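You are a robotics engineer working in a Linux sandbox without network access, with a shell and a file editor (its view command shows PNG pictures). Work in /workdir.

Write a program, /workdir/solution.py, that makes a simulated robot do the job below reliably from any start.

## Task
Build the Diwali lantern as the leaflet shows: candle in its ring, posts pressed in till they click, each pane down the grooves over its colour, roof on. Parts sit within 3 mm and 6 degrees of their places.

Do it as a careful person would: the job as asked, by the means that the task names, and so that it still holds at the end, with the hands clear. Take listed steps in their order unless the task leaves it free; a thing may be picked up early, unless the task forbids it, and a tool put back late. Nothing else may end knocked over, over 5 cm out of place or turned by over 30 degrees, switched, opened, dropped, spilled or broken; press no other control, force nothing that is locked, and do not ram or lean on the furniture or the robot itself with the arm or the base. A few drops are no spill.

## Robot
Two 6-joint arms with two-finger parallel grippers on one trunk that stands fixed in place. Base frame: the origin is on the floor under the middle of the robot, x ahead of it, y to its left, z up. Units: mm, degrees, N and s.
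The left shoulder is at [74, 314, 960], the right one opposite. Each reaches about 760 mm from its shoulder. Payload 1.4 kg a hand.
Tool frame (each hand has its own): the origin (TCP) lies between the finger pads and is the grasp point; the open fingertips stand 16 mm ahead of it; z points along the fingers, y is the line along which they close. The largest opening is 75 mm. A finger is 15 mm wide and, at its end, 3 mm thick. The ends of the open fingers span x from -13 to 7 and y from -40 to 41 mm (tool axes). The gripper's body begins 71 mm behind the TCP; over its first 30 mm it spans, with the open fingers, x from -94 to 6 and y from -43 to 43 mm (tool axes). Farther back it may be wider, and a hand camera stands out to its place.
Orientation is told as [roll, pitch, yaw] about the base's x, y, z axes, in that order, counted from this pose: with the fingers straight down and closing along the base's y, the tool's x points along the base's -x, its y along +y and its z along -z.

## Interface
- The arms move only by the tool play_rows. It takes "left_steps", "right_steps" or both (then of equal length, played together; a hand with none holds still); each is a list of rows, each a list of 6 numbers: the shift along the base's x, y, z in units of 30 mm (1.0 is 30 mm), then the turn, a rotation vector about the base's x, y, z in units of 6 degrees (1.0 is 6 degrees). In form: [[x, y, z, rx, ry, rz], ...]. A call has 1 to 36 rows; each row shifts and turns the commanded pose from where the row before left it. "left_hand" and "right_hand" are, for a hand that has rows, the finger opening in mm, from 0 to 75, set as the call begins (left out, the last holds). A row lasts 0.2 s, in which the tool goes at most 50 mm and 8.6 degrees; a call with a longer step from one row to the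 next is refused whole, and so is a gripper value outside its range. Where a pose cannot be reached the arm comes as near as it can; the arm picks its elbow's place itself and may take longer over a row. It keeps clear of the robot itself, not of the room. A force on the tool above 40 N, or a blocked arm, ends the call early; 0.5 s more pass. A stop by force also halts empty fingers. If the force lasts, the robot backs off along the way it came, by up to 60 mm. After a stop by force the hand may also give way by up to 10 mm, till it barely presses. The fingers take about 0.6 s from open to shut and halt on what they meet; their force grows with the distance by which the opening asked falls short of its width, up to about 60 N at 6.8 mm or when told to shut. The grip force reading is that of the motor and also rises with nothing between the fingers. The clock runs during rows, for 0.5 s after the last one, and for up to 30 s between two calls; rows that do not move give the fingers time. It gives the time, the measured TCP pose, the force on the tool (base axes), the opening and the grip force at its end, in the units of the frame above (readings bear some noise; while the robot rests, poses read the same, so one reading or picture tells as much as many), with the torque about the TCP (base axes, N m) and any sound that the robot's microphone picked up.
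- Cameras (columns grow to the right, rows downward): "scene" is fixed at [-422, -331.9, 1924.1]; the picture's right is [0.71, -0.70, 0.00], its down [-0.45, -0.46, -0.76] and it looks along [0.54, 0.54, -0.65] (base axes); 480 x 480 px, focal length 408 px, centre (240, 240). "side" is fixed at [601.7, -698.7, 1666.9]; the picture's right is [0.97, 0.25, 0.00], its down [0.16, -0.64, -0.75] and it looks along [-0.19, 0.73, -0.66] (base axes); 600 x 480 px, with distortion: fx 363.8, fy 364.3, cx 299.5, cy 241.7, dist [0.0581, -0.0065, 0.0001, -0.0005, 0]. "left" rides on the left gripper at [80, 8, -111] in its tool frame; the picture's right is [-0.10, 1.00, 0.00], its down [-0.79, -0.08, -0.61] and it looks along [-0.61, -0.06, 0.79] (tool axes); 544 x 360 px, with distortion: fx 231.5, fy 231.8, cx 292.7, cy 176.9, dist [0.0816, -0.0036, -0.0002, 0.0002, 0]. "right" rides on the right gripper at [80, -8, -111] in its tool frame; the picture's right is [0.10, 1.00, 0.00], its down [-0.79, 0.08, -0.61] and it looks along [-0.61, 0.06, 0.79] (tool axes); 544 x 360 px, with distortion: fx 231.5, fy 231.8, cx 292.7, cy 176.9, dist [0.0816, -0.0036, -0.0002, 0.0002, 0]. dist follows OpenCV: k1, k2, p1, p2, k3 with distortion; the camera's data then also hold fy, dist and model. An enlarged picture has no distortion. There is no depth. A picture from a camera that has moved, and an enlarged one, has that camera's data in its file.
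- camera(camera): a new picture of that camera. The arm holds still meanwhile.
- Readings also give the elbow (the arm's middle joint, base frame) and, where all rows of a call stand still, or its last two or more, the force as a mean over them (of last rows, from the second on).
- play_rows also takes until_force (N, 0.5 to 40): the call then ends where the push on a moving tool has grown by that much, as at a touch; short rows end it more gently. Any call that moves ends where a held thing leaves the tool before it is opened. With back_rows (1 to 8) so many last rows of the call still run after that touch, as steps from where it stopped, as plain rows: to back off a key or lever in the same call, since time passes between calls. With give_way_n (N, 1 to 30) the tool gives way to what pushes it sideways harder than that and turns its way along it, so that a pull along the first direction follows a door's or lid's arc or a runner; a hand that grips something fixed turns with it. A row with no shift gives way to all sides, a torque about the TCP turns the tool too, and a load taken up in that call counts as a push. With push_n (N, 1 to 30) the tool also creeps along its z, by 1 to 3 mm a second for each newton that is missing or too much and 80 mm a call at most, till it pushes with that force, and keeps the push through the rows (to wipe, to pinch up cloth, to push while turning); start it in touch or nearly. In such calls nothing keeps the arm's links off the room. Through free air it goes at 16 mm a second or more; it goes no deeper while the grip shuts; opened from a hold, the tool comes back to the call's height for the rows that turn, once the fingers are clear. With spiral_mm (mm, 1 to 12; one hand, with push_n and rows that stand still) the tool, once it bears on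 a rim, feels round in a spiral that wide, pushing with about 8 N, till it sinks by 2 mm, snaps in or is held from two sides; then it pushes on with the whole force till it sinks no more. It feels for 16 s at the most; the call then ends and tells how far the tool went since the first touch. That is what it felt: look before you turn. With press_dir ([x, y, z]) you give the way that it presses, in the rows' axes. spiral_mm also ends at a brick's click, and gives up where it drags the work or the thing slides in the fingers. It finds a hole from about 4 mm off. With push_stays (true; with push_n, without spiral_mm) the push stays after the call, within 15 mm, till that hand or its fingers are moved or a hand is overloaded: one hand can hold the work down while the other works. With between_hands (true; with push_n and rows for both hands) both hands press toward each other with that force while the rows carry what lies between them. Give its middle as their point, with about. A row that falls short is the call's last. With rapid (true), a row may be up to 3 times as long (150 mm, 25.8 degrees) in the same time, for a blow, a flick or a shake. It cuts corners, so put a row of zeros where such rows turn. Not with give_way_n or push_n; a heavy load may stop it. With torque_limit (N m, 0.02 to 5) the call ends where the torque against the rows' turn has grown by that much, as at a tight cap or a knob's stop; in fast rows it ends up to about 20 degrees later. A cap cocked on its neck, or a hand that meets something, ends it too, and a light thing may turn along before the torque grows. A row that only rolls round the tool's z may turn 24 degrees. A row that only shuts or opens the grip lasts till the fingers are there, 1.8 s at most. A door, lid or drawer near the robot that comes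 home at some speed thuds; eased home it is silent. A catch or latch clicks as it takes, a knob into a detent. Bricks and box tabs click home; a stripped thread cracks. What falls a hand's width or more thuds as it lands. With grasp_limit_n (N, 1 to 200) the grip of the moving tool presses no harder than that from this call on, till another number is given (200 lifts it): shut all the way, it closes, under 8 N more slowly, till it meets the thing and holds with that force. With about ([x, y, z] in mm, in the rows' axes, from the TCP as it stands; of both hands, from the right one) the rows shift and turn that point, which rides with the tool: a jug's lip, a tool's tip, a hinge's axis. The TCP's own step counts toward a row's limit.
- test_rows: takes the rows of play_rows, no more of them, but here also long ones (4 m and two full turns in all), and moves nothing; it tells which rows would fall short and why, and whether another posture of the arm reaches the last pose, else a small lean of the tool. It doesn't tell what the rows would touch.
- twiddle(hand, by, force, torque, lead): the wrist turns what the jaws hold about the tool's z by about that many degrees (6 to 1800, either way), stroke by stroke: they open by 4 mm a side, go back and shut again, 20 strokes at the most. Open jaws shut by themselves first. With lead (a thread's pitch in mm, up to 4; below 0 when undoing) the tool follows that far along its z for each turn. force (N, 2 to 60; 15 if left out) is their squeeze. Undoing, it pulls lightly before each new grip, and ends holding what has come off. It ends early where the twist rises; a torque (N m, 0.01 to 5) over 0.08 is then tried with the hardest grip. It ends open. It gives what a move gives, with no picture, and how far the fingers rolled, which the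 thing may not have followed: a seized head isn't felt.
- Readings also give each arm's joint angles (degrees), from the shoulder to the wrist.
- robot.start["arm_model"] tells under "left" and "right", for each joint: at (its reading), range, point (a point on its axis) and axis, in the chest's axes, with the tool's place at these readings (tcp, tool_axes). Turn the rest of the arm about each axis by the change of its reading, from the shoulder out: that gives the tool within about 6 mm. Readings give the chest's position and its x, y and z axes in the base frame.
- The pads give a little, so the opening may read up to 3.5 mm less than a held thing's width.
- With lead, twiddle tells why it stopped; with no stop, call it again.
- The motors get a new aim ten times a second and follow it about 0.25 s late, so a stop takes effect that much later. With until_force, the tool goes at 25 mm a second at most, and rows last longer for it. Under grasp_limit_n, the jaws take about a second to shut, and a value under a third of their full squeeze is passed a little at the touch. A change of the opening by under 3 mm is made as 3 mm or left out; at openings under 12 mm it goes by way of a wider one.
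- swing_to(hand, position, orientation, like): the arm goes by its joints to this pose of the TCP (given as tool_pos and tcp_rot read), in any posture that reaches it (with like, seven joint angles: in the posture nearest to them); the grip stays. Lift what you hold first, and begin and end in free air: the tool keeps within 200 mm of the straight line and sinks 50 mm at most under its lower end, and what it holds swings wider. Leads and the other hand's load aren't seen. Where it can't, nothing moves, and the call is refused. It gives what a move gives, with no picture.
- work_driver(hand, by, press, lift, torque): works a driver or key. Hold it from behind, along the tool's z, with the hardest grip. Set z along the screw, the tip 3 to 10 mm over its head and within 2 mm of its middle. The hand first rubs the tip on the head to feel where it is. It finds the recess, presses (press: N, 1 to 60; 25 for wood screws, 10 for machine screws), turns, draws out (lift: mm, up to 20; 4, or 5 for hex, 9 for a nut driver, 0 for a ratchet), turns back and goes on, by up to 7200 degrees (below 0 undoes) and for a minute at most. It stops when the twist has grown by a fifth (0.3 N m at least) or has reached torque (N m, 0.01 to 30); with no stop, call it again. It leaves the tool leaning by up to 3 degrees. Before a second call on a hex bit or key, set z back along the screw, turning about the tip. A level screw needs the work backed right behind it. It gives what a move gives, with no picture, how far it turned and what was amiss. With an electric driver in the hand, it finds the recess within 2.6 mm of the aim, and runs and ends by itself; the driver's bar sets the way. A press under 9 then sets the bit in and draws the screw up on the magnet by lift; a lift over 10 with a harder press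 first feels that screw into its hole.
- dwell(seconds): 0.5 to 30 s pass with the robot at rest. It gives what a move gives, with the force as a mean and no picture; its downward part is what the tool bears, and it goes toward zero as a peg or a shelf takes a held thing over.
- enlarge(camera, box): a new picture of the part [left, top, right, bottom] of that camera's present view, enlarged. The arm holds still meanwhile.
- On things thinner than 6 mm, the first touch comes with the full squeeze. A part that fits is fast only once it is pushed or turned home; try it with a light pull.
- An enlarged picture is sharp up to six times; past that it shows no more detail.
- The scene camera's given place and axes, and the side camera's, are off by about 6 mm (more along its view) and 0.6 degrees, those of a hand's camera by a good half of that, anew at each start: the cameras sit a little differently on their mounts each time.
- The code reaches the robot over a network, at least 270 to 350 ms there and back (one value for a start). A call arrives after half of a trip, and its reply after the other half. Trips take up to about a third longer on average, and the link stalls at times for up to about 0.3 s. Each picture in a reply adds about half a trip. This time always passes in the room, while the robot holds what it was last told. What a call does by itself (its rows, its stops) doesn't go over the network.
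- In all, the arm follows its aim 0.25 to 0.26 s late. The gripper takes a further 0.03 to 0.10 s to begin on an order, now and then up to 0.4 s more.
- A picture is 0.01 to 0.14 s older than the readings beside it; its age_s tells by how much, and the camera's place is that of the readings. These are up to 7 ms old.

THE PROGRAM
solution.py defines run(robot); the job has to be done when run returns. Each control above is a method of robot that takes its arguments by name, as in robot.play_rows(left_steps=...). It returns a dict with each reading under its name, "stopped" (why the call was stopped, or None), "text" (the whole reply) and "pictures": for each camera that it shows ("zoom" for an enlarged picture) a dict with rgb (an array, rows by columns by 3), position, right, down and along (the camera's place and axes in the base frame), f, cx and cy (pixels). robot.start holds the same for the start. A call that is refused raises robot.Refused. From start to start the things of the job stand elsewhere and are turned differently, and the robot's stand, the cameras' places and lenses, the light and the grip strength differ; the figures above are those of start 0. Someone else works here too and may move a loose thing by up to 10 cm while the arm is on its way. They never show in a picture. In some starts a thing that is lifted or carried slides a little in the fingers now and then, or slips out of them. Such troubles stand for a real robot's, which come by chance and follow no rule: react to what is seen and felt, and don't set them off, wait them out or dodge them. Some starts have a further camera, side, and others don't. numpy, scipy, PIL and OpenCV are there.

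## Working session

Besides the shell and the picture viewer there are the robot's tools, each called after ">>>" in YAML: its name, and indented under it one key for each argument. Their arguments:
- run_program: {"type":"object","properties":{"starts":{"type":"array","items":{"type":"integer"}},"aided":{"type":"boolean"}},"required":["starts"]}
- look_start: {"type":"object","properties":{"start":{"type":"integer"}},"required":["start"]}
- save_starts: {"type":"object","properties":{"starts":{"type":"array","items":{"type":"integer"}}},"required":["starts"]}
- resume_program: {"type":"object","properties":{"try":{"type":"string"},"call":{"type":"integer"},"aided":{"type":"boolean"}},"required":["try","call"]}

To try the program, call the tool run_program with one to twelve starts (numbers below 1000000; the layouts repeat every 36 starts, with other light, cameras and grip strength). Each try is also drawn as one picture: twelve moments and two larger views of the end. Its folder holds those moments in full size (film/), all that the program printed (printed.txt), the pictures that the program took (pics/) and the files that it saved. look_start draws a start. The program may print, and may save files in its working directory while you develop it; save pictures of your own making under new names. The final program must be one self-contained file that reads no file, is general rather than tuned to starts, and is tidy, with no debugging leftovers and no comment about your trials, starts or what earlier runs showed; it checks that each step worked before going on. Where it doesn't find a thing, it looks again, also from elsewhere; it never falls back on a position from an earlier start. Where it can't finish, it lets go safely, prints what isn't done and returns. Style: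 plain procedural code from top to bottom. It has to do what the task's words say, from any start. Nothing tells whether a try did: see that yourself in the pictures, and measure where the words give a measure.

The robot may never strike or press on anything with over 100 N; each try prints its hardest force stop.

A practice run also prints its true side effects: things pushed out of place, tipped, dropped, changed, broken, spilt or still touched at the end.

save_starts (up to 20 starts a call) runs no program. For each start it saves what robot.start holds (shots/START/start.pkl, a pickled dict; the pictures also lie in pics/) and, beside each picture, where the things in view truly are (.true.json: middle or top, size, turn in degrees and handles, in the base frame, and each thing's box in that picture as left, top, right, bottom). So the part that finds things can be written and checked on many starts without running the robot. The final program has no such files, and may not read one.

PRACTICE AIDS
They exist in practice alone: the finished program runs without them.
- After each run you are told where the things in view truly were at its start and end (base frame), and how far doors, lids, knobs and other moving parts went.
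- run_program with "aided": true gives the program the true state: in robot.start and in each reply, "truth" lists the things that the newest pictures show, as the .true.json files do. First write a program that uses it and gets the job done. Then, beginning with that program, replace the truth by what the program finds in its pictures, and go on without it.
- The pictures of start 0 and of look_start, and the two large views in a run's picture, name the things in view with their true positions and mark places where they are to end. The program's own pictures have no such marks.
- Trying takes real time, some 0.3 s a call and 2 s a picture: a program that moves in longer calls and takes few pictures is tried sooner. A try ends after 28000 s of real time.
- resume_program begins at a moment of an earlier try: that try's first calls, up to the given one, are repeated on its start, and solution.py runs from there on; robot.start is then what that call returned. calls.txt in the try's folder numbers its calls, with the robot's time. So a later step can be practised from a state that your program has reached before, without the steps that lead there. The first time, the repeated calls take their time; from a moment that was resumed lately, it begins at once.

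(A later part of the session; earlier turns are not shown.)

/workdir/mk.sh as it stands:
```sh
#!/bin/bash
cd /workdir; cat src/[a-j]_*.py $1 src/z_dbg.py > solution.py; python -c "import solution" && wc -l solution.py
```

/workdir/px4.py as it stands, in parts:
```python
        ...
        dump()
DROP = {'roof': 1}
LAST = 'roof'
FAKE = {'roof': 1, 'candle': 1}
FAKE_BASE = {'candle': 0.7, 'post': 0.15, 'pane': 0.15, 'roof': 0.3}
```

```bash
cd /workdir && cat src/i_troubles.py src/j_job.py src/z_dbg.py
```

```text
# ---------------------------------------------------------------- parts that were moved or fell

MIDDLE = shift(0, 0, 54)
SHEET = np.array([(0, (0.618 * k + 0.5) % 1 - 0.5, (k + 0.5) / 55 - 0.5) for k in range(55)])
LYING = shift(0, 0, 19) @ turn("y", 90) @ inv(MIDDLE)

# Points, from its middle, on the coloured surface of a part, and how large it looks along each of its axes.
SURFACES = {"post": (SHEET * (0, 15, 116), (1, 1, 0.13)), "pane": (SHEET * (0, 56, 107), (1, 0.06, 0.03)),
            "roof": (np.vstack([ring(72, -52, 12), ring(72, -41, 18), ring(50, -30, 12), ring(26, -19, 6)]), (0.3, 0.3, 1.5))}

# Turns about its middle that its colours leave open, and how far a fit of its edges has to search from each.
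DOUBTS = {"post": ([turn("x", end) @ turn("z", roll) for end in (0, 180) for roll in (0, -20, 20)], [10, 2, 7, 2, 8, 0]),
          "pane": ([np.eye(4)], [5, 3, 4, 3, 4, 6]),
          "roof": ([turn("z", angle) for angle in range(0, 60, 10)], [6, 6, 4, 6, 6, 0]),
          "candle": ([turn("x", angle) for angle in range(0, 360, 20)], [6, 12, 12, 8, 0, 0])}
STANDS = {"post": [(0, 0, 0, 38)], "pane": [(0, y, 21, 10) for y in (-27, -9, 9, 27)]}


def locate(view, part, guess, spans):
    """Fits a part in any position, whichever way round it is, as (share of its edges seen, pose)."""
    fits = []
    for way in DOUBTS[part["kind"]][0]:
        T = guess @ MIDDLE @ way @ inv(MIDDLE)
        for ranges, step in ((spans, 2.0), ([3, 2, 2, 2, 4, 8], 1.1)):
            T, share, _ = fit([view], KINDS[part["kind"]]["model"], T, [8, 5, 5, 5, 6, 10], ranges, step, guess @ MIDDLE, occluders(part))
        fits.append((share, T))
    dbg("locate", part["kind"], view["id"], guess, max(fits, key=lambda result: result[0])[1], np.array([s for s, _ in fits]))  #DBG
    return max(fits, key=lambda result: result[0])


def without_known(view, part):
    """The view with the known parts blanked out, but for where the missing part's colour shows in front of them.

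    Its map "evidence" is 1 where that colour shows, -1 where another does and 0 where nothing can be told."""
    base, maps, colour = part_of("base"), colour_maps(view), "red" if part["kind"] == "roof" else part["colour"]
    others, own, hue = [p for p in standing_parts(part) if p is not base], maps[colour or "brass"], colour or "yellow"
    alike = [extent(p) for p in others if (p["colour"] or "yellow") == hue]
    alike += [apply(base["pose"] @ turn("z", 60 * k), mirrored([(40, 20, 0), (74, 20, 0)])) for k in range(6) if base["marks"][k] == hue]
    free = outside(view, alike, int(view["f"] / 70)) * np.maximum(outside(view, map(extent, others)), own > 0.3)
    own = cv2.morphologyEx(own, cv2.MORPH_CLOSE, np.ones((2 * int(view["f"] / 100) + 1,) * 2))
    maps = dict(maps, evidence=(2 * own - 1) * maps["open"])
    return dict(view, maps={name: image * free for name, image in maps.items()})


def coverage(views, kind, poses):
    """How much of its own colour, less other colours, a part would cover with its middle at these poses."""
    (points, faces), total = SURFACES[kind], 0
    points = points @ poses[:, :3, :3].transpose(0, 2, 1) + poses[:, None, :3, 3]
    for view in views:
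        rays = (view["pose"][:3, 3] - poses[:, :3, 3]) / 300
        area = abs(np.einsum("ni,nij->nj", rays, poses[:, :3, :3])) @ faces / norm(rays, axis=1) ** 3
        total += area * sample(view["maps"]["evidence"], project(view, points)).mean(1)
    return total


def settle(views, kind, T, spread):
    """The pose round T, along and about its axes, with the best coverage."""
    for k, steps in enumerate(np.random.default_rng(0).normal(size=(16, 400, 6)) * spread):
        steps *= 0.85 ** k
        T = T @ pose_of(steps[np.argsort(coverage(views, kind, T @ pose_of(steps)))[-10:]].mean(0))
    return T


def fallen_places(views, kind, board):
    """Scored poses, at any angle, in which the views together may show a part of this kind."""
    if kind == "candle":
        looks = [(colour, wanted, apply(LYING, points)) for colour, wanted, points in CANDLE_LOOKS]
        return [(score, T @ LYING) for score, T in scan(views, looks, board - 4, range(0, 360, 30), 3.0, 30, 3)]
    spots, places = np.mgrid[170:720:7, -640:640:7, board - 10:board + 130:7].T, []
    votes = sum(sample(view["maps"]["evidence"], project(view, spots)) for view in views)
    spots = np.random.default_rng(0).choice(spots.reshape(-1, 3)[np.argsort(votes.ravel())[-2000:]], 30000)
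    poses = pose_of(np.c_[spots, Rotation.random(len(spots), random_state=0).as_rotvec(degrees=True)])
    scores = coverage(views, kind, poses)
    for _ in range(16):
        T = settle(views, kind, poses[scores.argmax()], [8, 8, 12, 12, 12, 20])
        scores[norm(spots - spots[scores.argmax()], axis=1) < 28] = -9
        places.append((coverage(views, kind, T[None])[0], T @ inv(MIDDLE)))
    return places


def likeliest(places, part):
    """The best few of these scored poses that keep apart from each other and from the known parts of this kind."""
    chosen, taken = [], [p["pose"] for p in standing_parts() if p["kind"] == part["kind"]]
    for score, T in sorted(places, key=lambda place: -place[0]):
        if score > 0.1 and len(chosen) < 3 and all(norm(difference(P @ MIDDLE, T @ MIDDLE)[:3]) > 15 for P in taken + chosen):
            dbg("place", part["kind"], score, T @ MIDDLE)  #DBG
            chosen.append(T)
    return chosen


def inspect_fallen(robot, part, views):
    """Checks a fallen part from the places of the wide views that show it best, and measures it."""
    name, middle = part["kind"], part["pose"] @ MIDDLE

    def shown(view):
        if name in SURFACES:
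            return coverage([view], name, middle[None])[0]
        return sample(view["maps"]["open"], project(view, extent(part))).mean() / norm(view["pose"][:3, 3] - middle[:3, 3])

    for wide in sorted(views, key=shown, reverse=True)[:2]:
        travel(robot, wide["arm"], wide["pose"] @ inv(ARMS[wide["arm"]]["mount"]))
        view = look(robot, wide["arm"], extent(part), 22)
        T = settle([without_known(view, part)], name, middle, [4, 4, 5, 4, 4, 4]) if name in SURFACES else middle
        eye = apply(inv(T), view["pose"][:3, 3])
        T = T @ turn("z", np.degrees(np.arctan2(eye[1], eye[0])) * (name == "post"))
        share, T = locate(view, part, T @ inv(MIDDLE), DOUBTS[name][1])
        if share > 0.54:
            part["pose"] = T
            return True
    return False


def turned_as_before(views, T, last):
    """The base's pose, turned by sixths so that its colours lie as they are known to, and else as near as may be to its last."""
    T = T @ turn("z", 60 * round(wrap(yaw_of(last) - yaw_of(T)) / 60))
    return max((T @ turn("z", angle) for angle in (0, 60, -60)), key=lambda B: sum(map(str.__eq__, marks_on(views, B), part_of("base")["marks"])))


def find_again(robot, part):
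    """Looks for the base where it was, or a part in the seats it may have dropped into; then round there, then farther afield."""
    name, last, base, tried = part["kind"], part["pose"], part_of("base"), []
    board = base["pose"][2, 3] - 14
    free = sorted((hand for hand in HANDS if ARMS[hand]["load"] is None), key=lambda hand: -HANDS[hand] * last[1, 3])
    for T in [last] if part is base else [base["pose"] @ seat for seat in seats_for(part)]:
        part["pose"] = T
        if norm(difference(last, T)[:2]) < 45 and inspect(robot, free[0], part):
            part["state"] = "standing" if part is base else "dropped in"
            return
    for reach, count in ((100, 3), (160, 3), (240, 4), (320, 5)):
        part["pose"], views = None, []
        spots = np.array([(last[0, 3] + x, last[1, 3] + y, board) for x, y in itertools.product(np.linspace(-reach, reach, 9), repeat=2)])
        for hand in free:
            views += look_around(robot, hand, spots, count + (hand == free[0]), tried)
        tried += views
        views = views if part is base else [without_known(view, part) for view in views]
        dbg("state", [dict(p) for p in PARTS], dict(part), [(v["id"], v["pose"], v["white"]) for v in views])  #DBG
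        options = [("fallen", T) for T in likeliest(fallen_places(views, name, board), part)] if part is not base else []
        options += [("standing", T) for T in likeliest(places_for(views, name, board, [part["colour"]]), part)]
        for state, T in options:
            note_pose(part, turned_as_before(views, T, last) if part is base else T)
            hand = max(free, key=lambda hand: HANDS[hand] * T[1, 3])
            if inspect_fallen(robot, part, views) if state == "fallen" else inspect(robot, hand, part):
                part["state"] = "fallen" if lean_of(part["pose"]) > 5 and part is not base else "standing"
                return
    note_pose(part, last)
    raise Trouble("the %s was not found again" % name)


def cross_grip(height, tilt, spin, depth):
    """The tool's pose, in a part's frame, whose fingertips reach so deep past its axis at this height."""
    return shift(0, 0, height) @ pointing(spin, tilt) @ shift(1, 0, depth - 16)


def grips_from_above(part):
    """The grips, in its own frame, that take a fallen part: the roof by its knob, the others near an end, a pane also by its faces."""
    name, T, angles = part["kind"], part["pose"], range(-180, 180, 15)
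    spin = 0 if name == "pane" else np.degrees(np.arctan2(T[2, 1], T[2, 0]))
    heights, depths = [10] if name == "candle" else (12, 24, 36, 72, 84, 96), (10, 5) if name == "pane" else [10]
    if name == "roof":
        grips = [grip_on(name, tilt, angle) for tilt, angle in itertools.product((15, 30, 45), angles)]
    else:
        grips = [cross_grip(height, tilt, spin + side, depth) for height, tilt, side, depth in itertools.product(heights, angles, (0, 180), depths)]
    if name == "pane":
        grips += [shift(0, y, z) @ turn("x", angle) @ cross_grip(0, 0, side, 10)
                  for y, z, angle, side in itertools.product((-15, 15), (14, 93), angles, (-90, 90))]
    points = KINDS[name]["model"]["samples"][:, :3]
    return [grip for grip in grips if (T @ grip)[2, 2] < -0.72 and apply(inv(grip), points)[:, 2].min() > -52]


def plan_lift(part):
    """The hand and grip that leave the fingers most room round a fallen part, and the opening to come with.

    After a miss, the next best ones get a chance too."""
    stands = [placed_at(p["home"], STANDS[p["kind"]]) for p in PARTS if p["kind"] in STANDS]
    floor, chance = min(extent(part)[:, 2].min(), part_of("base")["pose"][2, 3] - 14), np.random.default_rng(part["misses"])
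    columns, plans = np.vstack([columns_of(standing_parts(part)), (0, 0, floor - 6, 2000)] + stands), []
    for hand, grip in itertools.product(HANDS, grips_from_above(part)):
        T, opening = part["pose"] @ grip, max(width_in(part, grip) + 15, 26)
        tips = placed_at(T, [(x, y * (opening / 2 + 2), 14, 2) for x in (-5, 2) for y in (-1, 1)])
        room = min(slack(hand, T @ shift(0, 0, -back), columns, opening) for back in (0, 45))
        aside = min(clearance(tips + (0, 0, 4, 0), columns), 3 * (tips[:, 2].min() - floor + 3))
        if room > -12:
            plans.append((min(room, 10) + min(aside, 5) - 12 * T[2, 2] + 4 * part["misses"] * chance.random(), hand, grip, opening))
    if not plans:
        raise Trouble("no hand can reach the fallen " + part["kind"])
    dbg("plan", "fallen", *max(plans, key=lambda plan: plan[0]), part["pose"])  #DBG
    return max(plans, key=lambda plan: plan[0])[1:]


def reach_in(robot, hand, T):
    """Goes forward along the fingers to a pose, and makes good what it misses by. Says whether it got there."""
    for stop, allowed in ((T @ shift(0, 0, -35), 25), (T, 22)):
        if move(robot, hand, [stop], 10) or norm(difference(tool(hand), stop)[:3]) > allowed:
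            return False
    dbg("meet", difference(T, tool(hand)))  #DBG
    return not move(robot, hand, [shift(*0.7 * difference(tool(hand), T)[:3]) @ T], 10)


def take_fallen(robot, part):
    """Picks a fallen part up as it lies."""
    hand, grip, opening = plan_lift(part)
    T, part["misses"] = part["pose"] @ grip, part["misses"] + 1
    checked(travel(robot, hand, T @ shift(0, 0, -45), opening))
    steady_at(robot, hand, T @ shift(0, 0, -45))
    share, pose = locate(look(robot, hand, extent(part), 20), part, part["pose"], [7, 7, 7, 3, 3, 0])
    if share > 0.5:
        T, part["pose"] = shift(*difference(part["pose"] @ MIDDLE, pose @ MIDDLE)[:3]) @ T, pose
    if not (reach_in(robot, hand, T) and grasp(robot, hand, part, part["pose"])):
        set_fingers(robot, hand, opening)
        move(robot, hand, [tool(hand) @ shift(0, 0, -45)], 12)
        raise Trouble("the fingers missed the fallen " + part["kind"], part)
    part["lay"], part["misses"] = tool(hand)[:3, 3], 0
    checked(move(robot, hand, [shift(0, 0, 45) @ T], 12))
    checked(move(robot, hand, [raised(hand, T, safe_height() + 70)]))


def lengthwise(part, grip):
    """Whether this grip comes along the part's length, and holds it as it has to be held to be put in."""
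    return abs(grip[2, 2]) > 0.65 and width_in(part, grip) > 10


def check_loose(robot, hand, part):
    """Measures how a part that had fallen sits in the fingers. Either end of a pane may count as its top."""
    part["pose"] = tool(hand) @ inv(part["grip"])
    share, pose = locate(look(robot, hand, extent(part), 20), part, part["pose"], [4, 4, 6, 4, 8, 0])
    grip = inv(pose) @ tool(hand) if share > 0.5 else part["grip"]
    flip = part["kind"] == "pane" and (grip[2, 2] > 0 if lengthwise(part, grip) else grip[2, 3] > 54)
    part["grip"] = shift(0, 0, 107) @ turn("x", 180) @ grip if flip else grip


def plan_hand_over(giver, part, goals):
    """The part's pose in the air, and the grip with which the other hand takes it there: upright, or else by its free end."""
    name, taker, columns, grips, plans = part["kind"], OTHER[giver], columns_of(standing_parts()), [], []
    spins = range(0, 360, KINDS[name]["repeat"])
    if part["grip"][2, 3] < 54:
        for tilt in range(15, 50, 5):
            room = max(room_at(taker, name, goal, grip_on(name, tilt), columns) for goal in goals)
            grips += [(room, grip_on(name, tilt, spin)) for spin in spins]
        grips += [(-10, cross_grip(87, tilt, spin, 10)) for tilt in (90, 70, -90, -110) for spin in spins if name == "pane"]
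    else:
        grips = [(15, cross_grip(20, tilt, spin, 10)) for tilt in (90, 110, -90, -70) for spin in spins]
    holding = placed_at(part["grip"], hand_balls(75))
    grips = [(min(room, gap_between(holding, placed_at(grip, hand_balls(75))) - 15), grip) for room, grip in grips]
    grips = sorted(grips, key=lambda option: -option[0])[:10]
    for spin in Rotation.random(1500, random_state=0).as_rotvec(degrees=True):
        pose = pose_of(np.r_[400, 0, 1070, spin]) @ inv(MIDDLE)
        if margin(giver, pose @ part["grip"]) > 3:
            given = min(slack(giver, pose @ part["grip"] @ shift(0, 0, -back), columns) for back in (0, 50))
            for room, grip in [option for option in grips if margin(taker, pose @ option[1]) > 3]:
                taken = min(slack(taker, pose @ grip @ shift(0, 0, -back), columns) for back in (0, 60))
                plans.append((min(given, taken, 40) / 3 + min(room, given, taken), pose, grip))
    if not plans:
        raise Trouble("the hands cannot pass the " + name)
    dbg("plan", "pass", len(plans), *max(plans, key=lambda plan: plan[0]), part["grip"])  #DBG
    return max(plans, key=lambda plan: plan[0])[1:]


def hand_over(robot, giver, part, goals):
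    """Passes a part that cannot be put in as it is held to the other hand."""
    taker = OTHER[giver]
    pose, grip = plan_hand_over(giver, part, goals)
    travel(robot, taker, parking(taker))
    checked(swing(robot, giver, pose @ part["grip"]))
    part["pose"] = tool(giver) @ inv(part["grip"])
    swing(robot, taker, part["pose"] @ grip @ shift(0, 0, -60))
    share, pose = locate(look(robot, taker, extent(part), 25), part, part["pose"], [10, 10, 10, 4, 4, 0])
    as_planned = share > 0.45 and pose[:3, 2] @ part["pose"][:3, 2] > 0
    part["grip"] = inv(pose) @ tool(giver) if share > 0.45 else part["grip"]
    passed = as_planned and reach_in(robot, taker, pose @ grip) and grasp(robot, taker, part, pose)
    leaver, keeper = (giver, taker) if passed else (taker, giver)
    set_fingers(robot, leaver, 75)
    ARMS[leaver]["load"] = None
    move(robot, leaver, [tool(leaver) @ shift(0, 0, -50 * as_planned)], 12)
    swing(robot, leaver, parking(leaver))
    checked(swing(robot, keeper, shift(340, 130 * HANDS[keeper], 1020) @ pointing(-30 * HANDS[keeper], 25)))
    if not passed:
        raise Trouble("the other hand did not get hold of the " + part["kind"])


def set_upright(robot, part, goals):
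    """Passes a part that had fallen from hand to hand till one holds it so that it can be put in."""
    for _ in range(4):
        hand, columns = holder(part), columns_of(standing_parts())
        check_loose(robot, hand, part)
        grip = part["grip"]
        room = max(room_at(hand, part["kind"], goal, grip, columns) for goal in goals)
        if part["kind"] == "roof" or lengthwise(part, grip) and grip[2, 2] < 0 and room > -15:
            part["state"] = "standing"
            return
        hand_over(robot, hand, part, goals)
    raise Trouble("the %s could not be set upright" % part["kind"])


# ---------------------------------------------------------------- the job

def stand_back(robot):
    """Lifts both hands and what they hold clear of the parts and parks them, an empty one first."""
    for hand in sorted(HANDS, key=lambda hand: ARMS[hand]["load"] is not None):
        part = ARMS[hand]["load"]
        height = safe_height() + (0 if part is None else part["grip"][2, 3] - KINDS[part["kind"]]["foot"] - 25)
        if tool(hand)[2, 3] < height:
            move(robot, hand, [shift(0, 0, 10) @ tool(hand), raised(hand, tool(hand), height)], 15)
        if tool(hand)[2, 3] > height - 20:
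            move(robot, hand, [parking(hand)])


def regroup(robot, trouble):
    """After a trouble: sees what the hands still hold, stands back, checks on the base and looks for what is lost."""
    print("Trying again:", trouble.args[0])
    dbg("retry", trouble.args[0])  #DBG
    for part in trouble.args[1:]:
        part["state"] = "lost"
    for hand, arm in ARMS.items():
        part = arm["load"]
        glide(robot, hand, [arm["q"]] * 5)
        if part is not None and (part["kind"] == "base" or not holds(hand, part, part["grip"])):
            note_pose(part, standing(*tool(hand)[:2, 3], part["home"][2, 3], yaw_of(tool(hand) @ inv(part["grip"]))))
            let_go(robot, hand, part)
            part["state"] = "lost"
    stand_back(robot)
    for part in PARTS:
        if part["kind"] == "base" or part["state"] == "lost":
            find_again(robot, part)


def persist(robot, step, *args):
    """Does a step, and does it again after mending what went wrong."""
    for _ in range(5):
        try:
            return step(robot, *args)
        except (Trouble, robot.Refused) as trouble:
            regroup(robot, trouble if isinstance(trouble, Trouble) else Trouble(str(trouble)))
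    step(robot, *args)


def centre_base(robot):
    """Brings the base to the free spot beside the pane row where both arms reach all round it best."""
    base, panes = part_of("base"), [p for p in PARTS if p["kind"] == "pane"]
    row = standing(*np.mean([p["pose"][:3, 3] for p in panes], 0), yaw_of(panes[0]["pose"]))
    side = np.sign(apply(inv(row), base["pose"][:3, 3])[1])
    spots = apply(row, [(x, y * side, 0) for x in range(-85, 86, 5) for y in range(130, 260, 3)])[:, :2]
    keep = {"post": 130, "pane": 147, "candle": 125, "roof": 185}
    crowding = np.max([keep[p["kind"]] - norm(spots - p["pose"][:2, 3], axis=1) for p in PARTS if p is not base], 0)
    spot = spots[(norm(spots - (340, 0), axis=1) + 10 * np.maximum(crowding, 0)).argmin()]
    yaw = bearing("right", spot) - 5
    for _ in range(2):
        if norm(spot - base["pose"][:2, 3]) > 10 or abs(wrap(yaw - yaw_of(base["pose"]), 60)) > 7:
            move_base(robot, standing(*spot, 0, yaw))


def seats_for(part):
    """The free seats that the part may take: for posts the farthest from the arm first, for panes the nearest."""
    base = part_of("base")
    if part["kind"] in ("candle", "roof"):
        return [shift(0, 0, 103 if part["kind"] == "roof" else 0)]
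    if part["kind"] == "post":
        seats = [shift(*socket) for socket in SOCKETS]
    else:
        seats = [turn("z", 60 * k) @ shift(60.62, 0, 0) for k in range(6) if base["marks"][k] == part["colour"]]
    seats = [T for T in seats if all(p["seat"] is None or norm(p["seat"][:3, 3] - T[:3, 3]) > 5 for p in PARTS)]
    if not seats:
        raise Trouble("there is no free place for a %s pane" % part["colour"])
    shoulder = (60, 300 * np.sign(part["home"][1, 3] - base["pose"][1, 3]))
    return sorted(seats, key=lambda T: norm((base["pose"] @ T)[:2, 3] - shoulder), reverse=part["kind"] == "post")


def fit_part(robot, part):
    """Takes a part from wherever it is, gets it upright into a hand and puts it in."""
    seats, base = seats_for(part), part_of("base")
    if part["state"] == "dropped in":
        hand = max(HANDS, key=lambda hand: HANDS[hand] * part["pose"][1, 3])
        part["state"], ARMS[hand]["heard"] = "standing", ""
        return make_sure(robot, hand, part, min(seats, key=lambda seat: norm(difference(base["pose"] @ seat, part["pose"])[:3])))
    if holder(part) is None and part["state"] == "fallen":
        take_fallen(robot, part)
    elif holder(part) is None:
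        pick_up(robot, part, seats[0])
    if part["state"] == "fallen":
        set_upright(robot, part, [base["pose"] @ seat for seat in seats])
    hand, columns = holder(part), columns_of(standing_parts())
    put_in(robot, hand, part, max(seats, key=lambda seat: min(room_at(hand, part["kind"], base["pose"] @ seat, part["grip"], columns), 0)))


def put_back(robot, hand):
    """Sets what the hand holds down where it was taken from."""
    part = ARMS[hand]["load"]
    T = shift(*part["lay"]) @ pointing(bearing(hand, part["lay"]), 0) if part["state"] == "fallen" else part["home"] @ part["grip"]
    high = safe_height() + 80
    move(robot, hand, [raised(hand, tool(hand), high), raised(hand, T, high), shift(0, 0, 35) @ T])
    land(robot, hand, T, 25, free=False)
    part["pose"] = T @ inv(part["grip"])
    let_go(robot, hand, part)
    stand_back(robot)


def run(robot):
    wake(robot)
    dbg("truth", robot.start.get("truth"))  #DBG
    try:
        survey(robot)
        persist(robot, centre_base)
        for kind in ("candle", "post", "pane", "roof"):
            for part in sorted((p for p in PARTS if p["kind"] == kind), key=lambda p: p["pose"][0, 3] - 0.3 * p["pose"][1, 3]):
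                persist(robot, fit_part, part)
        print("The lantern is built.")
    except (Trouble, robot.Refused) as trouble:
        left = [p["kind"] for p in PARTS if p["seat"] is None]
        print("Stopped: %s. Not done: %s." % (trouble.args[0], ", ".join(left) or "all of the lantern"))
    finally:  #DBG
        dump()  #DBG
    stand_back(robot)
    for hand in HANDS:
        if ARMS[hand]["load"] is not None:
            put_back(robot, hand)
    dump()  #DBG


LOG = []
def dbg(kind, *a):
    if kind == 'play':
        h, r = a; LOG.append(dict(kind=kind, h=h, cmd=ARMS[h]['command'].copy(), tool=tool(h), r={k: v for k, v in r.items() if k not in ('pictures','truth')}))
    elif kind == 'look':
        h, v = a; v['id'] = sum(l['kind'] == 'look' for l in LOG)
        LOG.append(dict(kind=kind, h=h, width=ARMS[h]['width'], mount=ARMS[h]['mount'].copy(), **{k: np.copy(v[k]) for k in ('pose', 'f', 'q', 'centre', 'id')}))
    else:
        LOG.append(dict(kind=kind, a=a))


def dump():
    import pickle
    pickle.dump(LOG, open('log.pkl', 'wb'))
```

```bash
cd /workdir && python - <<'E'
s=open('px4.py').read()
i=s.index("DROP = {")
open('px4.py','w').write(s[:i]+"DROP = {'candle': 1}\nLAST = 'candle'\nFAKE = {}\nFAKE_BASE = {}\n")
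E
./mk.sh px4.py
```

```text
1906 solution.py
```

>>> run_program:
  starts: [1,9,12]

```text
start 1: the program ran to its end; ended at 274 s after 147 calls; force stops 0; side effects: none; picture: runs/042_start1/film.png
truly, at the start (base frame, mm): lantern base middle [494.0, 148.0, 764.0], turned 93.0 degrees; battery candle middle [393.0, 400.0, 784.0], turned 145.0 degrees; pink lantern pane middle [346.0, -86.0, 807.0], turned -90.0 degrees; yellow lantern pane middle [446.0, -86.0, 807.0], turned -90.0 degrees; green lantern pane middle [496.0, -86.0, 807.0], turned -90.0 degrees; pink lantern pane middle [546.0, -86.0, 807.0], turned -90.0 degrees; yellow lantern pane middle [596.0, -86.0, 807.0], turned -90.0 degrees; green lantern pane middle [396.0, -86.0, 807.0], turned -90.0 degrees; lantern roof middle [501.0, -252.0, 790.0], turned 30.0 degrees; lantern post middle [401.0, 249.0, 818.0], turned -90.0 degrees; lantern post middle [471.0, 249.0, 818.0], turned -90.0 degrees; lantern post middle [541.0, 249.0, 818.0], turned -90.0 degrees; lantern post middle [401.0, 309.0, 818.0], turned -90.0 degrees; lantern post middle [471.0, 309.0, 818.0], turned -90.0 degrees; lantern post middle [541.0, 309.0, 818.0], turned -90.0 degrees; teacloth middle [495.0, 583.0, 768.0], its own corners [[462.0, 568.0, 745.0], [531.0, 512.0, 746.0], [575.0, 652.0, 746.0], [405.0, 635.0, 746.0]], 29% lying open
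truly, at the end (base frame, mm): lantern base middle [388.0, 67.0, 764.0], turned 102.0 degrees; battery candle middle [388.0, 67.0, 798.0], turned 80.0 degrees; pink lantern pane middle [346.0, -86.0, 807.0], turned -90.0 degrees; yellow lantern pane middle [446.0, -86.0, 807.0], turned -90.0 degrees; green lantern pane middle [496.0, -86.0, 807.0], turned -90.0 degrees; pink lantern pane middle [546.0, -86.0, 807.0], turned -90.0 degrees; yellow lantern pane middle [596.0, -86.0, 807.0], turned -90.0 degrees; green lantern pane middle [396.0, -86.0, 807.0], turned -90.0 degrees; lantern roof middle [501.0, -252.0, 790.0], turned 30.0 degrees; lantern post middle [401.0, 249.0, 818.0], turned -90.0 degrees; lantern post middle [471.0, 249.0, 818.0], turned -90.0 degrees; lantern post middle [541.0, 249.0, 818.0], turned -90.0 degrees; lantern post middle [401.0, 309.0, 818.0], turned -90.0 degrees; lantern post middle [471.0, 309.0, 818.0], turned -90.0 degrees; lantern post middle [541.0, 309.0, 818.0], turned -90.0 degrees; cream parts board middle [471.0, 79.0, 759.0], turned -90.0 degrees
candle let fall at [403. 183. 928.]
Trying again: let fall
RECOVERED candle

start 9: the program ran to its end; ended at 490 s after 227 calls; force stops 0; side effects: none; picture: runs/042_start9/film.png
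truly, at the start (base frame, mm): lantern base middle [478.0, -7.0, 764.0], turned 96.0 degrees; battery candle middle [410.0, 223.0, 784.0], turned 151.0 degrees; pink lantern pane middle [343.0, -240.0, 807.0], turned -90.0 degrees; yellow lantern pane middle [443.0, -241.0, 807.0], turned -90.0 degrees; green lantern pane middle [493.0, -241.0, 807.0], turned -90.0 degrees; pink lantern pane middle [543.0, -241.0, 807.0], turned -90.0 degrees; yellow lantern pane middle [593.0, -241.0, 807.0], turned -90.0 degrees; green lantern pane middle [393.0, -241.0, 807.0], turned -90.0 degrees; lantern roof middle [407.0, -443.0, 790.0], turned 111.0 degrees; lantern post middle [399.0, 94.0, 818.0], turned -90.0 degrees; lantern post middle [469.0, 94.0, 818.0], turned -90.0 degrees; lantern post middle [539.0, 94.0, 818.0], turned -90.0 degrees; lantern post middle [399.0, 154.0, 818.0], turned -90.0 degrees; lantern post middle [469.0, 154.0, 818.0], turned -90.0 degrees; lantern post middle [539.0, 154.0, 818.0], turned -90.0 degrees; teacloth middle [495.0, 433.0, 768.0], its own corners [[462.0, 418.0, 745.0], [531.0, 362.0, 746.0], [575.0, 502.0, 746.0], [405.0, 485.0, 746.0]], 29% lying open
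truly, at the end (base frame, mm): lantern base middle [383.0, -41.0, 764.0], turned 94.0 degrees; battery candle middle [370.0, 51.0, 778.0], turned 146.0 degrees; pink lantern pane middle [343.0, -240.0, 807.0], turned -90.0 degrees; yellow lantern pane middle [443.0, -241.0, 807.0], turned -90.0 degrees; green lantern pane middle [493.0, -241.0, 807.0], turned -90.0 degrees; pink lantern pane middle [543.0, -241.0, 807.0], turned -90.0 degrees; yellow lantern pane middle [593.0, -241.0, 807.0], turned -90.0 degrees; green lantern pane middle [393.0, -241.0, 807.0], turned -90.0 degrees; lantern roof middle [407.0, -443.0, 790.0], turned 111.0 degrees; lantern post middle [399.0, 94.0, 818.0], turned -90.0 degrees; lantern post middle [469.0, 94.0, 818.0], turned -90.0 degrees; lantern post middle [539.0, 94.0, 818.0], turned -90.0 degrees; lantern post middle [399.0, 154.0, 818.0], turned -90.0 degrees; lantern post middle [469.0, 154.0, 818.0], turned -90.0 degrees; lantern post middle [539.0, 154.0, 818.0], turned -90.0 degrees; teacloth middle [495.0, 433.0, 768.0], its own corners [[462.0, 418.0, 745.0], [531.0, 362.0, 746.0], [575.0, 502.0, 746.0], [405.0, 485.0, 746.0]], 29% lying open
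candle let fall at [387.  85. 924.]
Trying again: let fall
FAILED candle the candle was not found again

start 12: the program ran to its end; ended at 264 s after 143 calls; force stops 0; side effects: none; picture: runs/042_start12/film.png
truly, at the start (base frame, mm): lantern base middle [504.0, 35.0, 764.0], turned 111.0 degrees; battery candle middle [408.0, 379.0, 784.0], turned 100.0 degrees; pink lantern pane middle [346.0, -136.0, 807.0], turned -90.0 degrees; yellow lantern pane middle [446.0, -136.0, 807.0], turned -90.0 degrees; green lantern pane middle [496.0, -136.0, 807.0], turned -90.0 degrees; pink lantern pane middle [546.0, -136.0, 807.0], turned -90.0 degrees; yellow lantern pane middle [596.0, -136.0, 807.0], turned -90.0 degrees; green lantern pane middle [396.0, -136.0, 807.0], turned -90.0 degrees; lantern roof middle [353.0, -270.0, 790.0], turned 115.0 degrees; lantern post middle [401.0, 199.0, 818.0], turned -90.0 degrees; lantern post middle [471.0, 199.0, 818.0], turned -90.0 degrees; lantern post middle [541.0, 199.0, 818.0], turned -90.0 degrees; lantern post middle [401.0, 259.0, 818.0], turned -90.0 degrees; lantern post middle [471.0, 259.0, 818.0], turned -90.0 degrees; lantern post middle [541.0, 259.0, 818.0], turned -90.0 degrees; teacloth middle [495.0, 533.0, 768.0], its own corners [[462.0, 518.0, 745.0], [531.0, 462.0, 746.0], [575.0, 602.0, 746.0], [405.0, 585.0, 746.0]], 29% lying open
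truly, at the end (base frame, mm): lantern base middle [396.0, 13.0, 764.0], turned 98.0 degrees; battery candle middle [397.0, 12.0, 798.0], turned 51.0 degrees; pink lantern pane middle [346.0, -136.0, 807.0], turned -90.0 degrees; yellow lantern pane middle [446.0, -136.0, 807.0], turned -90.0 degrees; green lantern pane middle [496.0, -136.0, 807.0], turned -90.0 degrees; pink lantern pane middle [546.0, -136.0, 807.0], turned -90.0 degrees; yellow lantern pane middle [596.0, -136.0, 807.0], turned -90.0 degrees; green lantern pane middle [396.0, -136.0, 807.0], turned -90.0 degrees; lantern roof middle [353.0, -270.0, 790.0], turned 115.0 degrees; lantern post middle [401.0, 199.0, 818.0], turned -90.0 degrees; lantern post middle [471.0, 199.0, 818.0], turned -90.0 degrees; lantern post middle [541.0, 199.0, 818.0], turned -90.0 degrees; lantern post middle [401.0, 259.0, 818.0], turned -90.0 degrees; lantern post middle [471.0, 259.0, 818.0], turned -90.0 degrees; lantern post middle [541.0, 259.0, 818.0], turned -90.0 degrees; cream parts board middle [471.0, 29.0, 759.0], turned -90.0 degrees
candle let fall at [374. 395. 930.]
Trying again: let fall
RECOVERED candle
```

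```bash
cd /workdir && cat show.py | head -30; python show.py 042_start9 place,locate,standing,retry 0 100000 | cut -c1-260 | tail -50
```

```text
import sys,pickle,numpy as np,glob
np.set_printoptions(precision=1,suppress=True,linewidth=200)
exec(open('/workdir/src/a_geom.py').read())
d=sorted(glob.glob('/workdir/runs/'+sys.argv[1]+'*'))[0]; kinds=sys.argv[2].split(',') if len(sys.argv)>2 else None
L=pickle.load(open(d+'/log.pkl','rb')); n=0
def f(a):
    if isinstance(a,np.ndarray) and a.shape==(4,4): return 'P(%.1f %.1f %.1f y%.1f l%.1f)'%(*a[:3,3],yaw_of(a),lean_of(a))
    if isinstance(a,np.ndarray): return str(a.round(2)) if a.size<20 else '[%d rms %.2f]'%(a.size,np.sqrt((a**2).mean()))
    if isinstance(a,float): return '%.2f'%a
    return str(a)[:200]
lo,hi=(int(sys.argv[3]),int(sys.argv[4])) if len(sys.argv)>4 else (0,10**9)
for l in L:
    k=l['kind']
    if k in('play','look'): n+=1
    if not lo<=n<=hi: continue
    if k=='play':
        r=l['r']; h=l['h']
        if (kinds and 'play' in kinds) or r['stopped'] or 'heard' in r['text'] or 'out of reach' in r['text']:
            print(n,'play',h,'t%.0f'%r['time_s'],l['tool'][:3,3],'F',np.array(r[h+'_ft_force']),'w',r[h+'_grip_width'],r['stopped'],[x for x in r['text'].splitlines() if x.startswith('heard') or 'out of reach' in x])
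    elif k=='look':
        if kinds and 'look' in kinds: print(n,'look',l['h'],l['id'])
    elif k not in('truth','tag') and (not kinds or k in kinds or 'all' in kinds): print(n,k,*[f(a) for a in l['a']])
60 standing base 27 P(474.4 -6.9 766.4 y36.4 l0.0) P(474.9 -6.6 767.6 y36.5 l0.1) 0.86
72 standing base 28 P(378.7 -39.5 766.4 y34.2 l0.0) P(377.5 -39.6 767.5 y34.5 l0.3) 0.86
75 standing candle 29 P(410.0 224.0 752.4 y0.0 l0.0) P(403.3 225.8 751.1 y-1.0 l0.5) 0.82
82 retry let fall
91 standing base 31 P(377.5 -39.6 767.5 y34.5 l0.0) P(379.6 -40.8 765.5 y34.2 l0.3) 0.94
108 place candle 0.36 P(287.0 -286.0 766.5 y0.0 l90.0)
108 place candle 0.33 P(551.0 80.0 766.5 y150.0 l90.0)
108 place candle 0.28 P(482.0 74.0 766.5 y60.0 l90.0)
110 locate candle 39 P(233.0 -286.0 766.5 y0.0 l90.0) P(340.0 -286.7 765.5 y161.9 l89.7) [0.3 0.1 0.  0.1 0.2 0.2 0.1 0.2 0.3 0.4 0.2 0.1 0.1 0.1 0.1 0.1 0.1 0.1]
112 locate candle 40 P(233.0 -286.0 766.5 y0.0 l90.0) P(347.1 -268.1 762.8 y-142.8 l88.3) [0.3 0.1 0.1 0.2 0.2 0.1 0.2 0.1 0.3 0.2 0.2 0.1 0.1 0.1 0.1 0.1 0.1 0.1]
114 locate candle 41 P(597.8 53.0 766.5 y150.0 l90.0) P(500.1 74.6 778.8 y-99.7 l91.1) [0.1 0.1 0.1 0.  0.1 0.1 0.1 0.3 0.1 0.1 0.1 0.2 0.2 0.2 0.1 0.1 0.1 0.1]
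116 locate candle 42 P(597.8 53.0 766.5 y150.0 l90.0) P(517.5 125.0 769.5 y107.0 l92.7) [0.1 0.1 0.1 0.1 0.1 0.1 0.1 0.2 0.2 0.1 0.2 0.1 0.2 0.2 0.2 0.1 0.2 0.1]
118 locate candle 43 P(455.0 27.2 766.5 y60.0 l90.0) P(419.2 82.8 775.2 y-26.8 l87.0) [0.1 0.1 0.1 0.2 0.2 0.1 0.1 0.1 0.1 0.1 0.1 0.2 0.2 0.2 0.  0.1 0.1 0.1]
120 locate candle 44 P(455.0 27.2 766.5 y60.0 l90.0) P(538.0 82.3 775.5 y-7.1 l93.4) [0.1 0.1 0.2 0.2 0.2 0.1 0.1 0.1 0.2 0.2 0.2 0.2 0.3 0.1 0.1 0.1 0.1 0.1]
136 place candle 0.48 P(272.0 -472.0 766.5 y0.0 l90.0)
136 place candle 0.44 P(278.0 -502.0 766.5 y0.0 l90.0)
136 place candle 0.41 P(545.0 74.0 766.5 y150.0 l90.0)
136 place candle 0.20 P(251.0 -376.0 805.5 y0.0 l0.0)
136 place candle 0.18 P(254.0 -313.0 805.5 y0.0 l0.0)
136 place candle 0.17 P(251.0 -346.0 805.5 y0.0 l0.0)
138 locate candle 52 P(218.0 -472.0 766.5 y0.0 l90.0) P(302.2 -439.8 771.3 y70.6 l102.0) [0.2 0.2 0.1 0.1 0.2 0.2 0.1 0.2 0.1 0.1 0.1 0.1 0.1 0.1 0.  0.1 0.1 0.2]
140 locate candle 53 P(218.0 -472.0 766.5 y0.0 l90.0) P(218.0 -472.0 766.5 y0.0 l90.0) [0. 0. 0. 0. 0. 0. 0. 0. 0. 0. 0. 0. 0. 0. 0. 0. 0. 0.]
142 locate candle 54 P(224.0 -502.0 766.5 y0.0 l90.0) P(342.0 -497.1 773.4 y10.0 l90.8) [0.1 0.1 0.1 0.  0.2 0.1 0.1 0.2 0.1 0.2 0.1 0.1 0.1 0.1 0.1 0.1 0.1 0.2]
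144 locate candle 55 P(224.0 -502.0 766.5 y0.0 l90.0) P(224.0 -502.0 766.5 y0.0 l90.0) [0. 0. 0. 0. 0. 0. 0. 0. 0. 0. 0. 0. 0. 0. 0. 0. 0. 0.]
146 locate candle 56 P(591.8 47.0 766.5 y150.0 l90.0) P(521.5 134.7 781.1 y72.3 l91.0) [0.1 0.  0.1 0.  0.1 0.1 0.1 0.3 0.2 0.2 0.1 0.4 0.2 0.2 0.2 0.1 0.1 0.1]
148 locate candle 57 P(591.8 47.0 766.5 y150.0 l90.0) P(528.3 125.0 771.8 y49.8 l90.7) [0.1 0.1 0.1 0.1 0.1 0.1 0.1 0.2 0.2 0.1 0.2 0.4 0.2 0.2 0.2 0.2 0.1 0.2]
150 standing candle 58 P(251.0 -376.0 751.5 y0.0 l0.0) P(243.7 -384.7 751.3 y0.5 l0.4) 0.16
152 standing candle 59 P(254.0 -313.0 751.5 y0.0 l0.0) P(248.8 -313.0 751.2 y-0.0 l0.2) 0.10
154 standing candle 60 P(251.0 -346.0 751.5 y0.0 l0.0) P(247.2 -356.6 751.7 y-0.1 l0.2) 0.09
174 place candle 0.28 P(302.0 -520.0 766.5 y30.0 l90.0)
174 place candle 0.23 P(482.0 77.0 766.5 y60.0 l90.0)
174 place candle 0.22 P(551.0 80.0 766.5 y150.0 l90.0)
176 locate candle 70 P(255.2 -547.0 766.5 y30.0 l90.0) P(300.3 -467.5 761.0 y-50.7 l84.0) [0.1 0.2 0.2 0.1 0.1 0.2 0.3 0.1 0.1 0.1 0.2 0.2 0.1 0.1 0.1 0.1 0.1 0.1]
178 locate candle 71 P(255.2 -547.0 766.5 y30.0 l90.0) P(367.5 -522.8 769.4 y145.6 l84.2) [0.1 0.2 0.1 0.1 0.1 0.1 0.2 0.1 0.2 0.1 0.2 0.2 0.2 0.1 0.1 0.1 0.1 0.1]
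180 locate candle 72 P(455.0 30.2 766.5 y60.0 l90.0) P(541.0 84.3 780.6 y-30.3 l94.3) [0.1 0.1 0.2 0.2 0.1 0.1 0.1 0.1 0.1 0.2 0.2 0.2 0.2 0.1 0.1 0.1 0.1 0.1]
183 locate candle 73 P(455.0 30.2 766.5 y60.0 l90.0) P(466.1 134.2 769.7 y-55.9 l86.5) [0.1 0.1 0.1 0.2 0.2 0.2 0.4 0.5 0.3 0.1 0.2 0.2 0.2 0.1 0.1 0.1 0.1 0.1]
186 locate candle 74 P(597.8 53.0 766.5 y150.0 l90.0) P(533.8 137.1 766.8 y-98.4 l86.3) [0.1 0.1 0.1 0.1 0.1 0.1 0.1 0.2 0.1 0.2 0.1 0.3 0.2 0.1 0.1 0.1 0.1 0.1]
188 locate candle 75 P(597.8 53.0 766.5 y150.0 l90.0) P(532.4 131.1 766.1 y-99.2 l87.3) [0.1 0.1 0.1 0.1 0.1 0.1 0.1 0.2 0.2 0.2 0.2 0.4 0.2 0.1 0.1 0.2 0.1 0.1]
213 place candle 0.32 P(491.0 -274.0 766.5 y90.0 l90.0)
213 place candle 0.24 P(482.0 74.0 766.5 y90.0 l90.0)
213 place candle 0.23 P(296.0 -523.0 766.5 y60.0 l90.0)
215 locate candle 87 P(491.0 -328.0 766.5 y90.0 l90.0) P(475.6 -222.2 775.9 y-54.2 l89.2) [0.1 0.1 0.1 0.1 0.2 0.3 0.2 0.1 0.5 0.3 0.2 0.2 0.2 0.2 0.2 0.1 0.1 0.2]
217 locate candle 88 P(491.0 -328.0 766.5 y90.0 l90.0) P(501.1 -216.6 763.9 y-129.0 l87.6) [0.2 0.2 0.2 0.3 0.1 0.3 0.3 0.1 0.1 0.4 0.2 0.1 0.2 0.2 0.1 0.1 0.1 0.2]
220 locate candle 89 P(482.0 20.0 766.5 y90.0 l90.0) P(522.3 112.1 776.3 y3.7 l92.5) [0.1 0.1 0.1 0.1 0.1 0.1 0.1 0.1 0.1 0.2 0.1 0.2 0.2 0.2 0.2 0.1 0.1 0.2]
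222 locate candle 90 P(482.0 20.0 766.5 y90.0 l90.0) P(491.2 116.3 768.6 y138.7 l90.8) [0.1 0.1 0.1 0.1 0.1 0.2 0.2 0.  0.1 0.2 0.1 0.2 0.2 0.2 0.1 0.1 0.1 0.1]
225 locate candle 91 P(269.0 -569.8 766.5 y60.0 l90.0) P(330.1 -497.6 777.2 y-7.6 l101.4) [0.1 0.1 0.1 0.2 0.2 0.  0.1 0.1 0.1 0.1 0.1 0.2 0.1 0.1 0.1 0.1 0.1 0.1]
227 locate candle 92 P(269.0 -569.8 766.5 y60.0 l90.0) P(329.1 -496.1 762.9 y-5.3 l93.7) [0.1 0.1 0.2 0.1 0.2 0.1 0.1 0.2 0.2 0.1 0.1 0.3 0.1 0.1 0.1 0.1 0.1 0.1]
```

View /workdir/runs/042_start9/film.png

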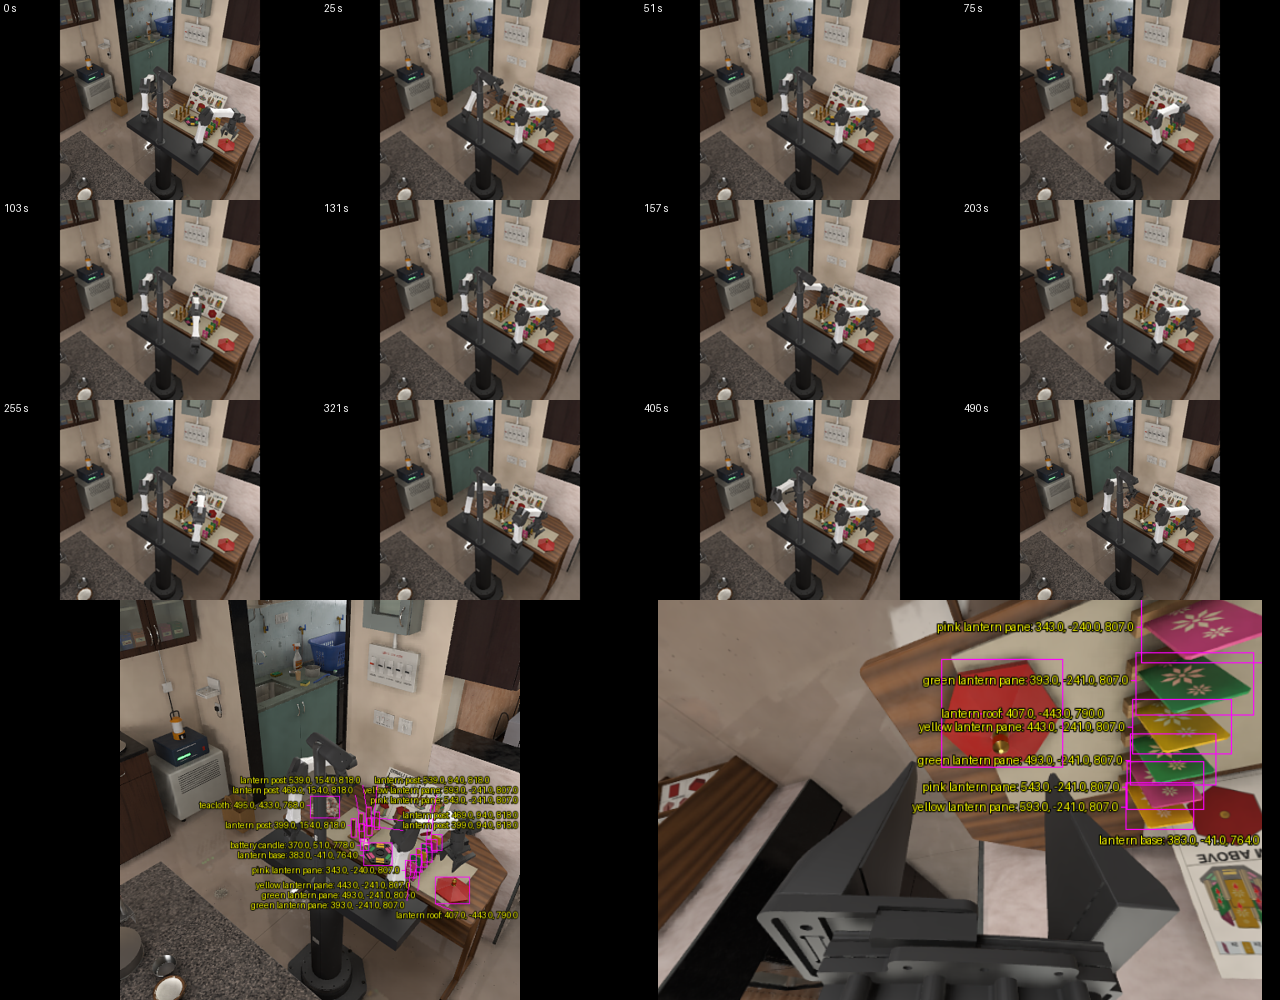

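```bash
cd /workdir && cat t82.py; python t82.py runs/042_start9 32 33 34 35 36 37
```

```text
import sys
exec(open('devlib.py').read())
exec(src('a_geom.py','b_arm.py','c_vision.py','d_models.py','e_find.py','g_plan.py','z_dbg.py'))
L,V,t=load_run(sys.argv[1])
ids=[int(x) for x in sys.argv[2:]]
ims=[]
for i in ids:
    im=cv2.cvtColor(cv2.imread(V[i]['file']),cv2.COLOR_BGR2RGB); cv2.putText(im,str(i),(5,20),0,.7,(255,255,0),2); ims.append(im)
tile(ims,3)
```

View /workdir/v/a.png

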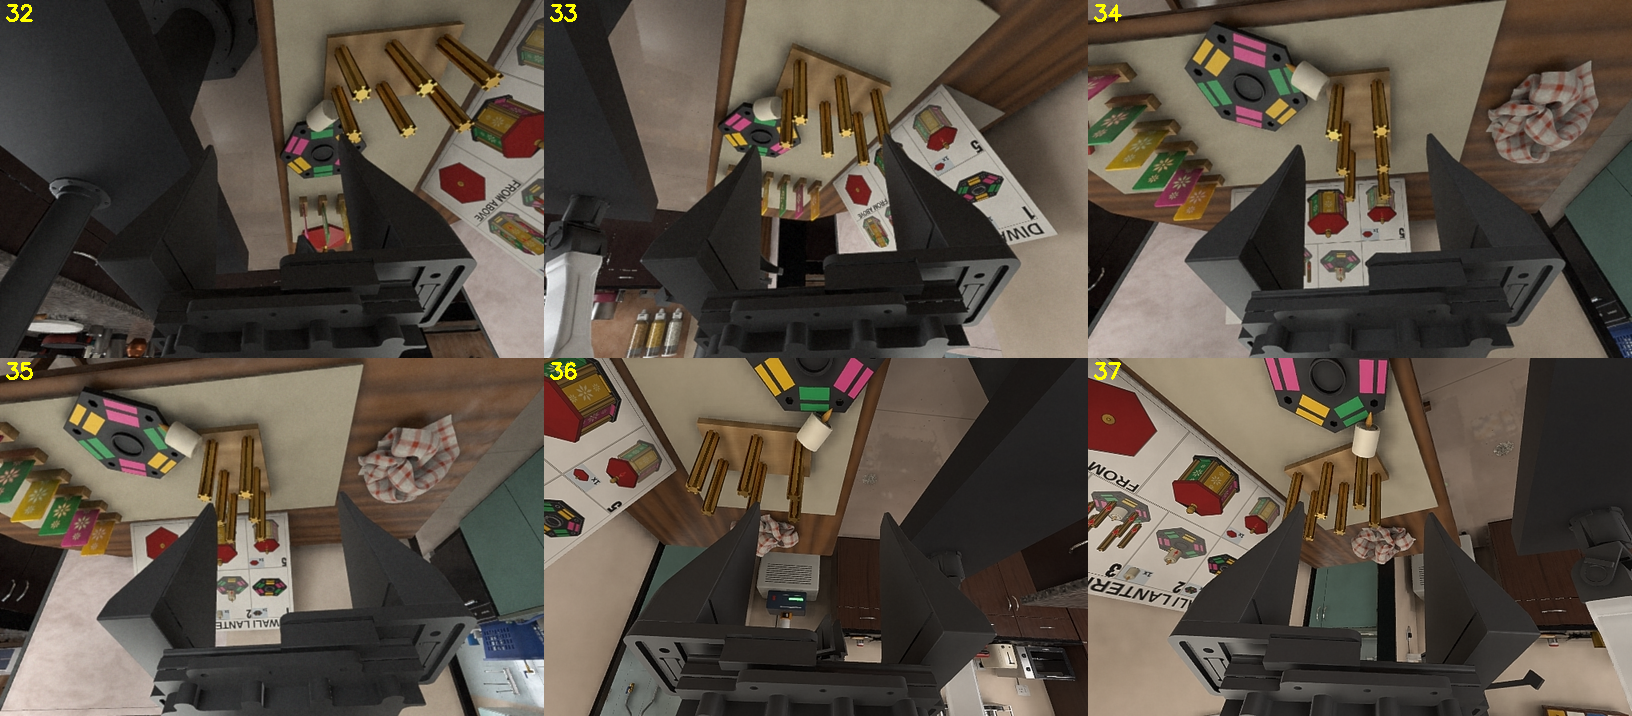

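```bash
cd /workdir && python - <<'E'
s=open('px4.py').read()
i=s.index("DROP = {")
open('px4.py','w').write(s[:i]+"DROP = {'roof': 1}\nLAST = 'roof'\nFAKE = {'roof': 0.5}\nFAKE_BASE = {'candle': 0.5, 'post': 0.1, 'pane': 0.1, 'roof': 0.3}\n")
E
./mk.sh px4.py
```

```text
1906 solution.py
```

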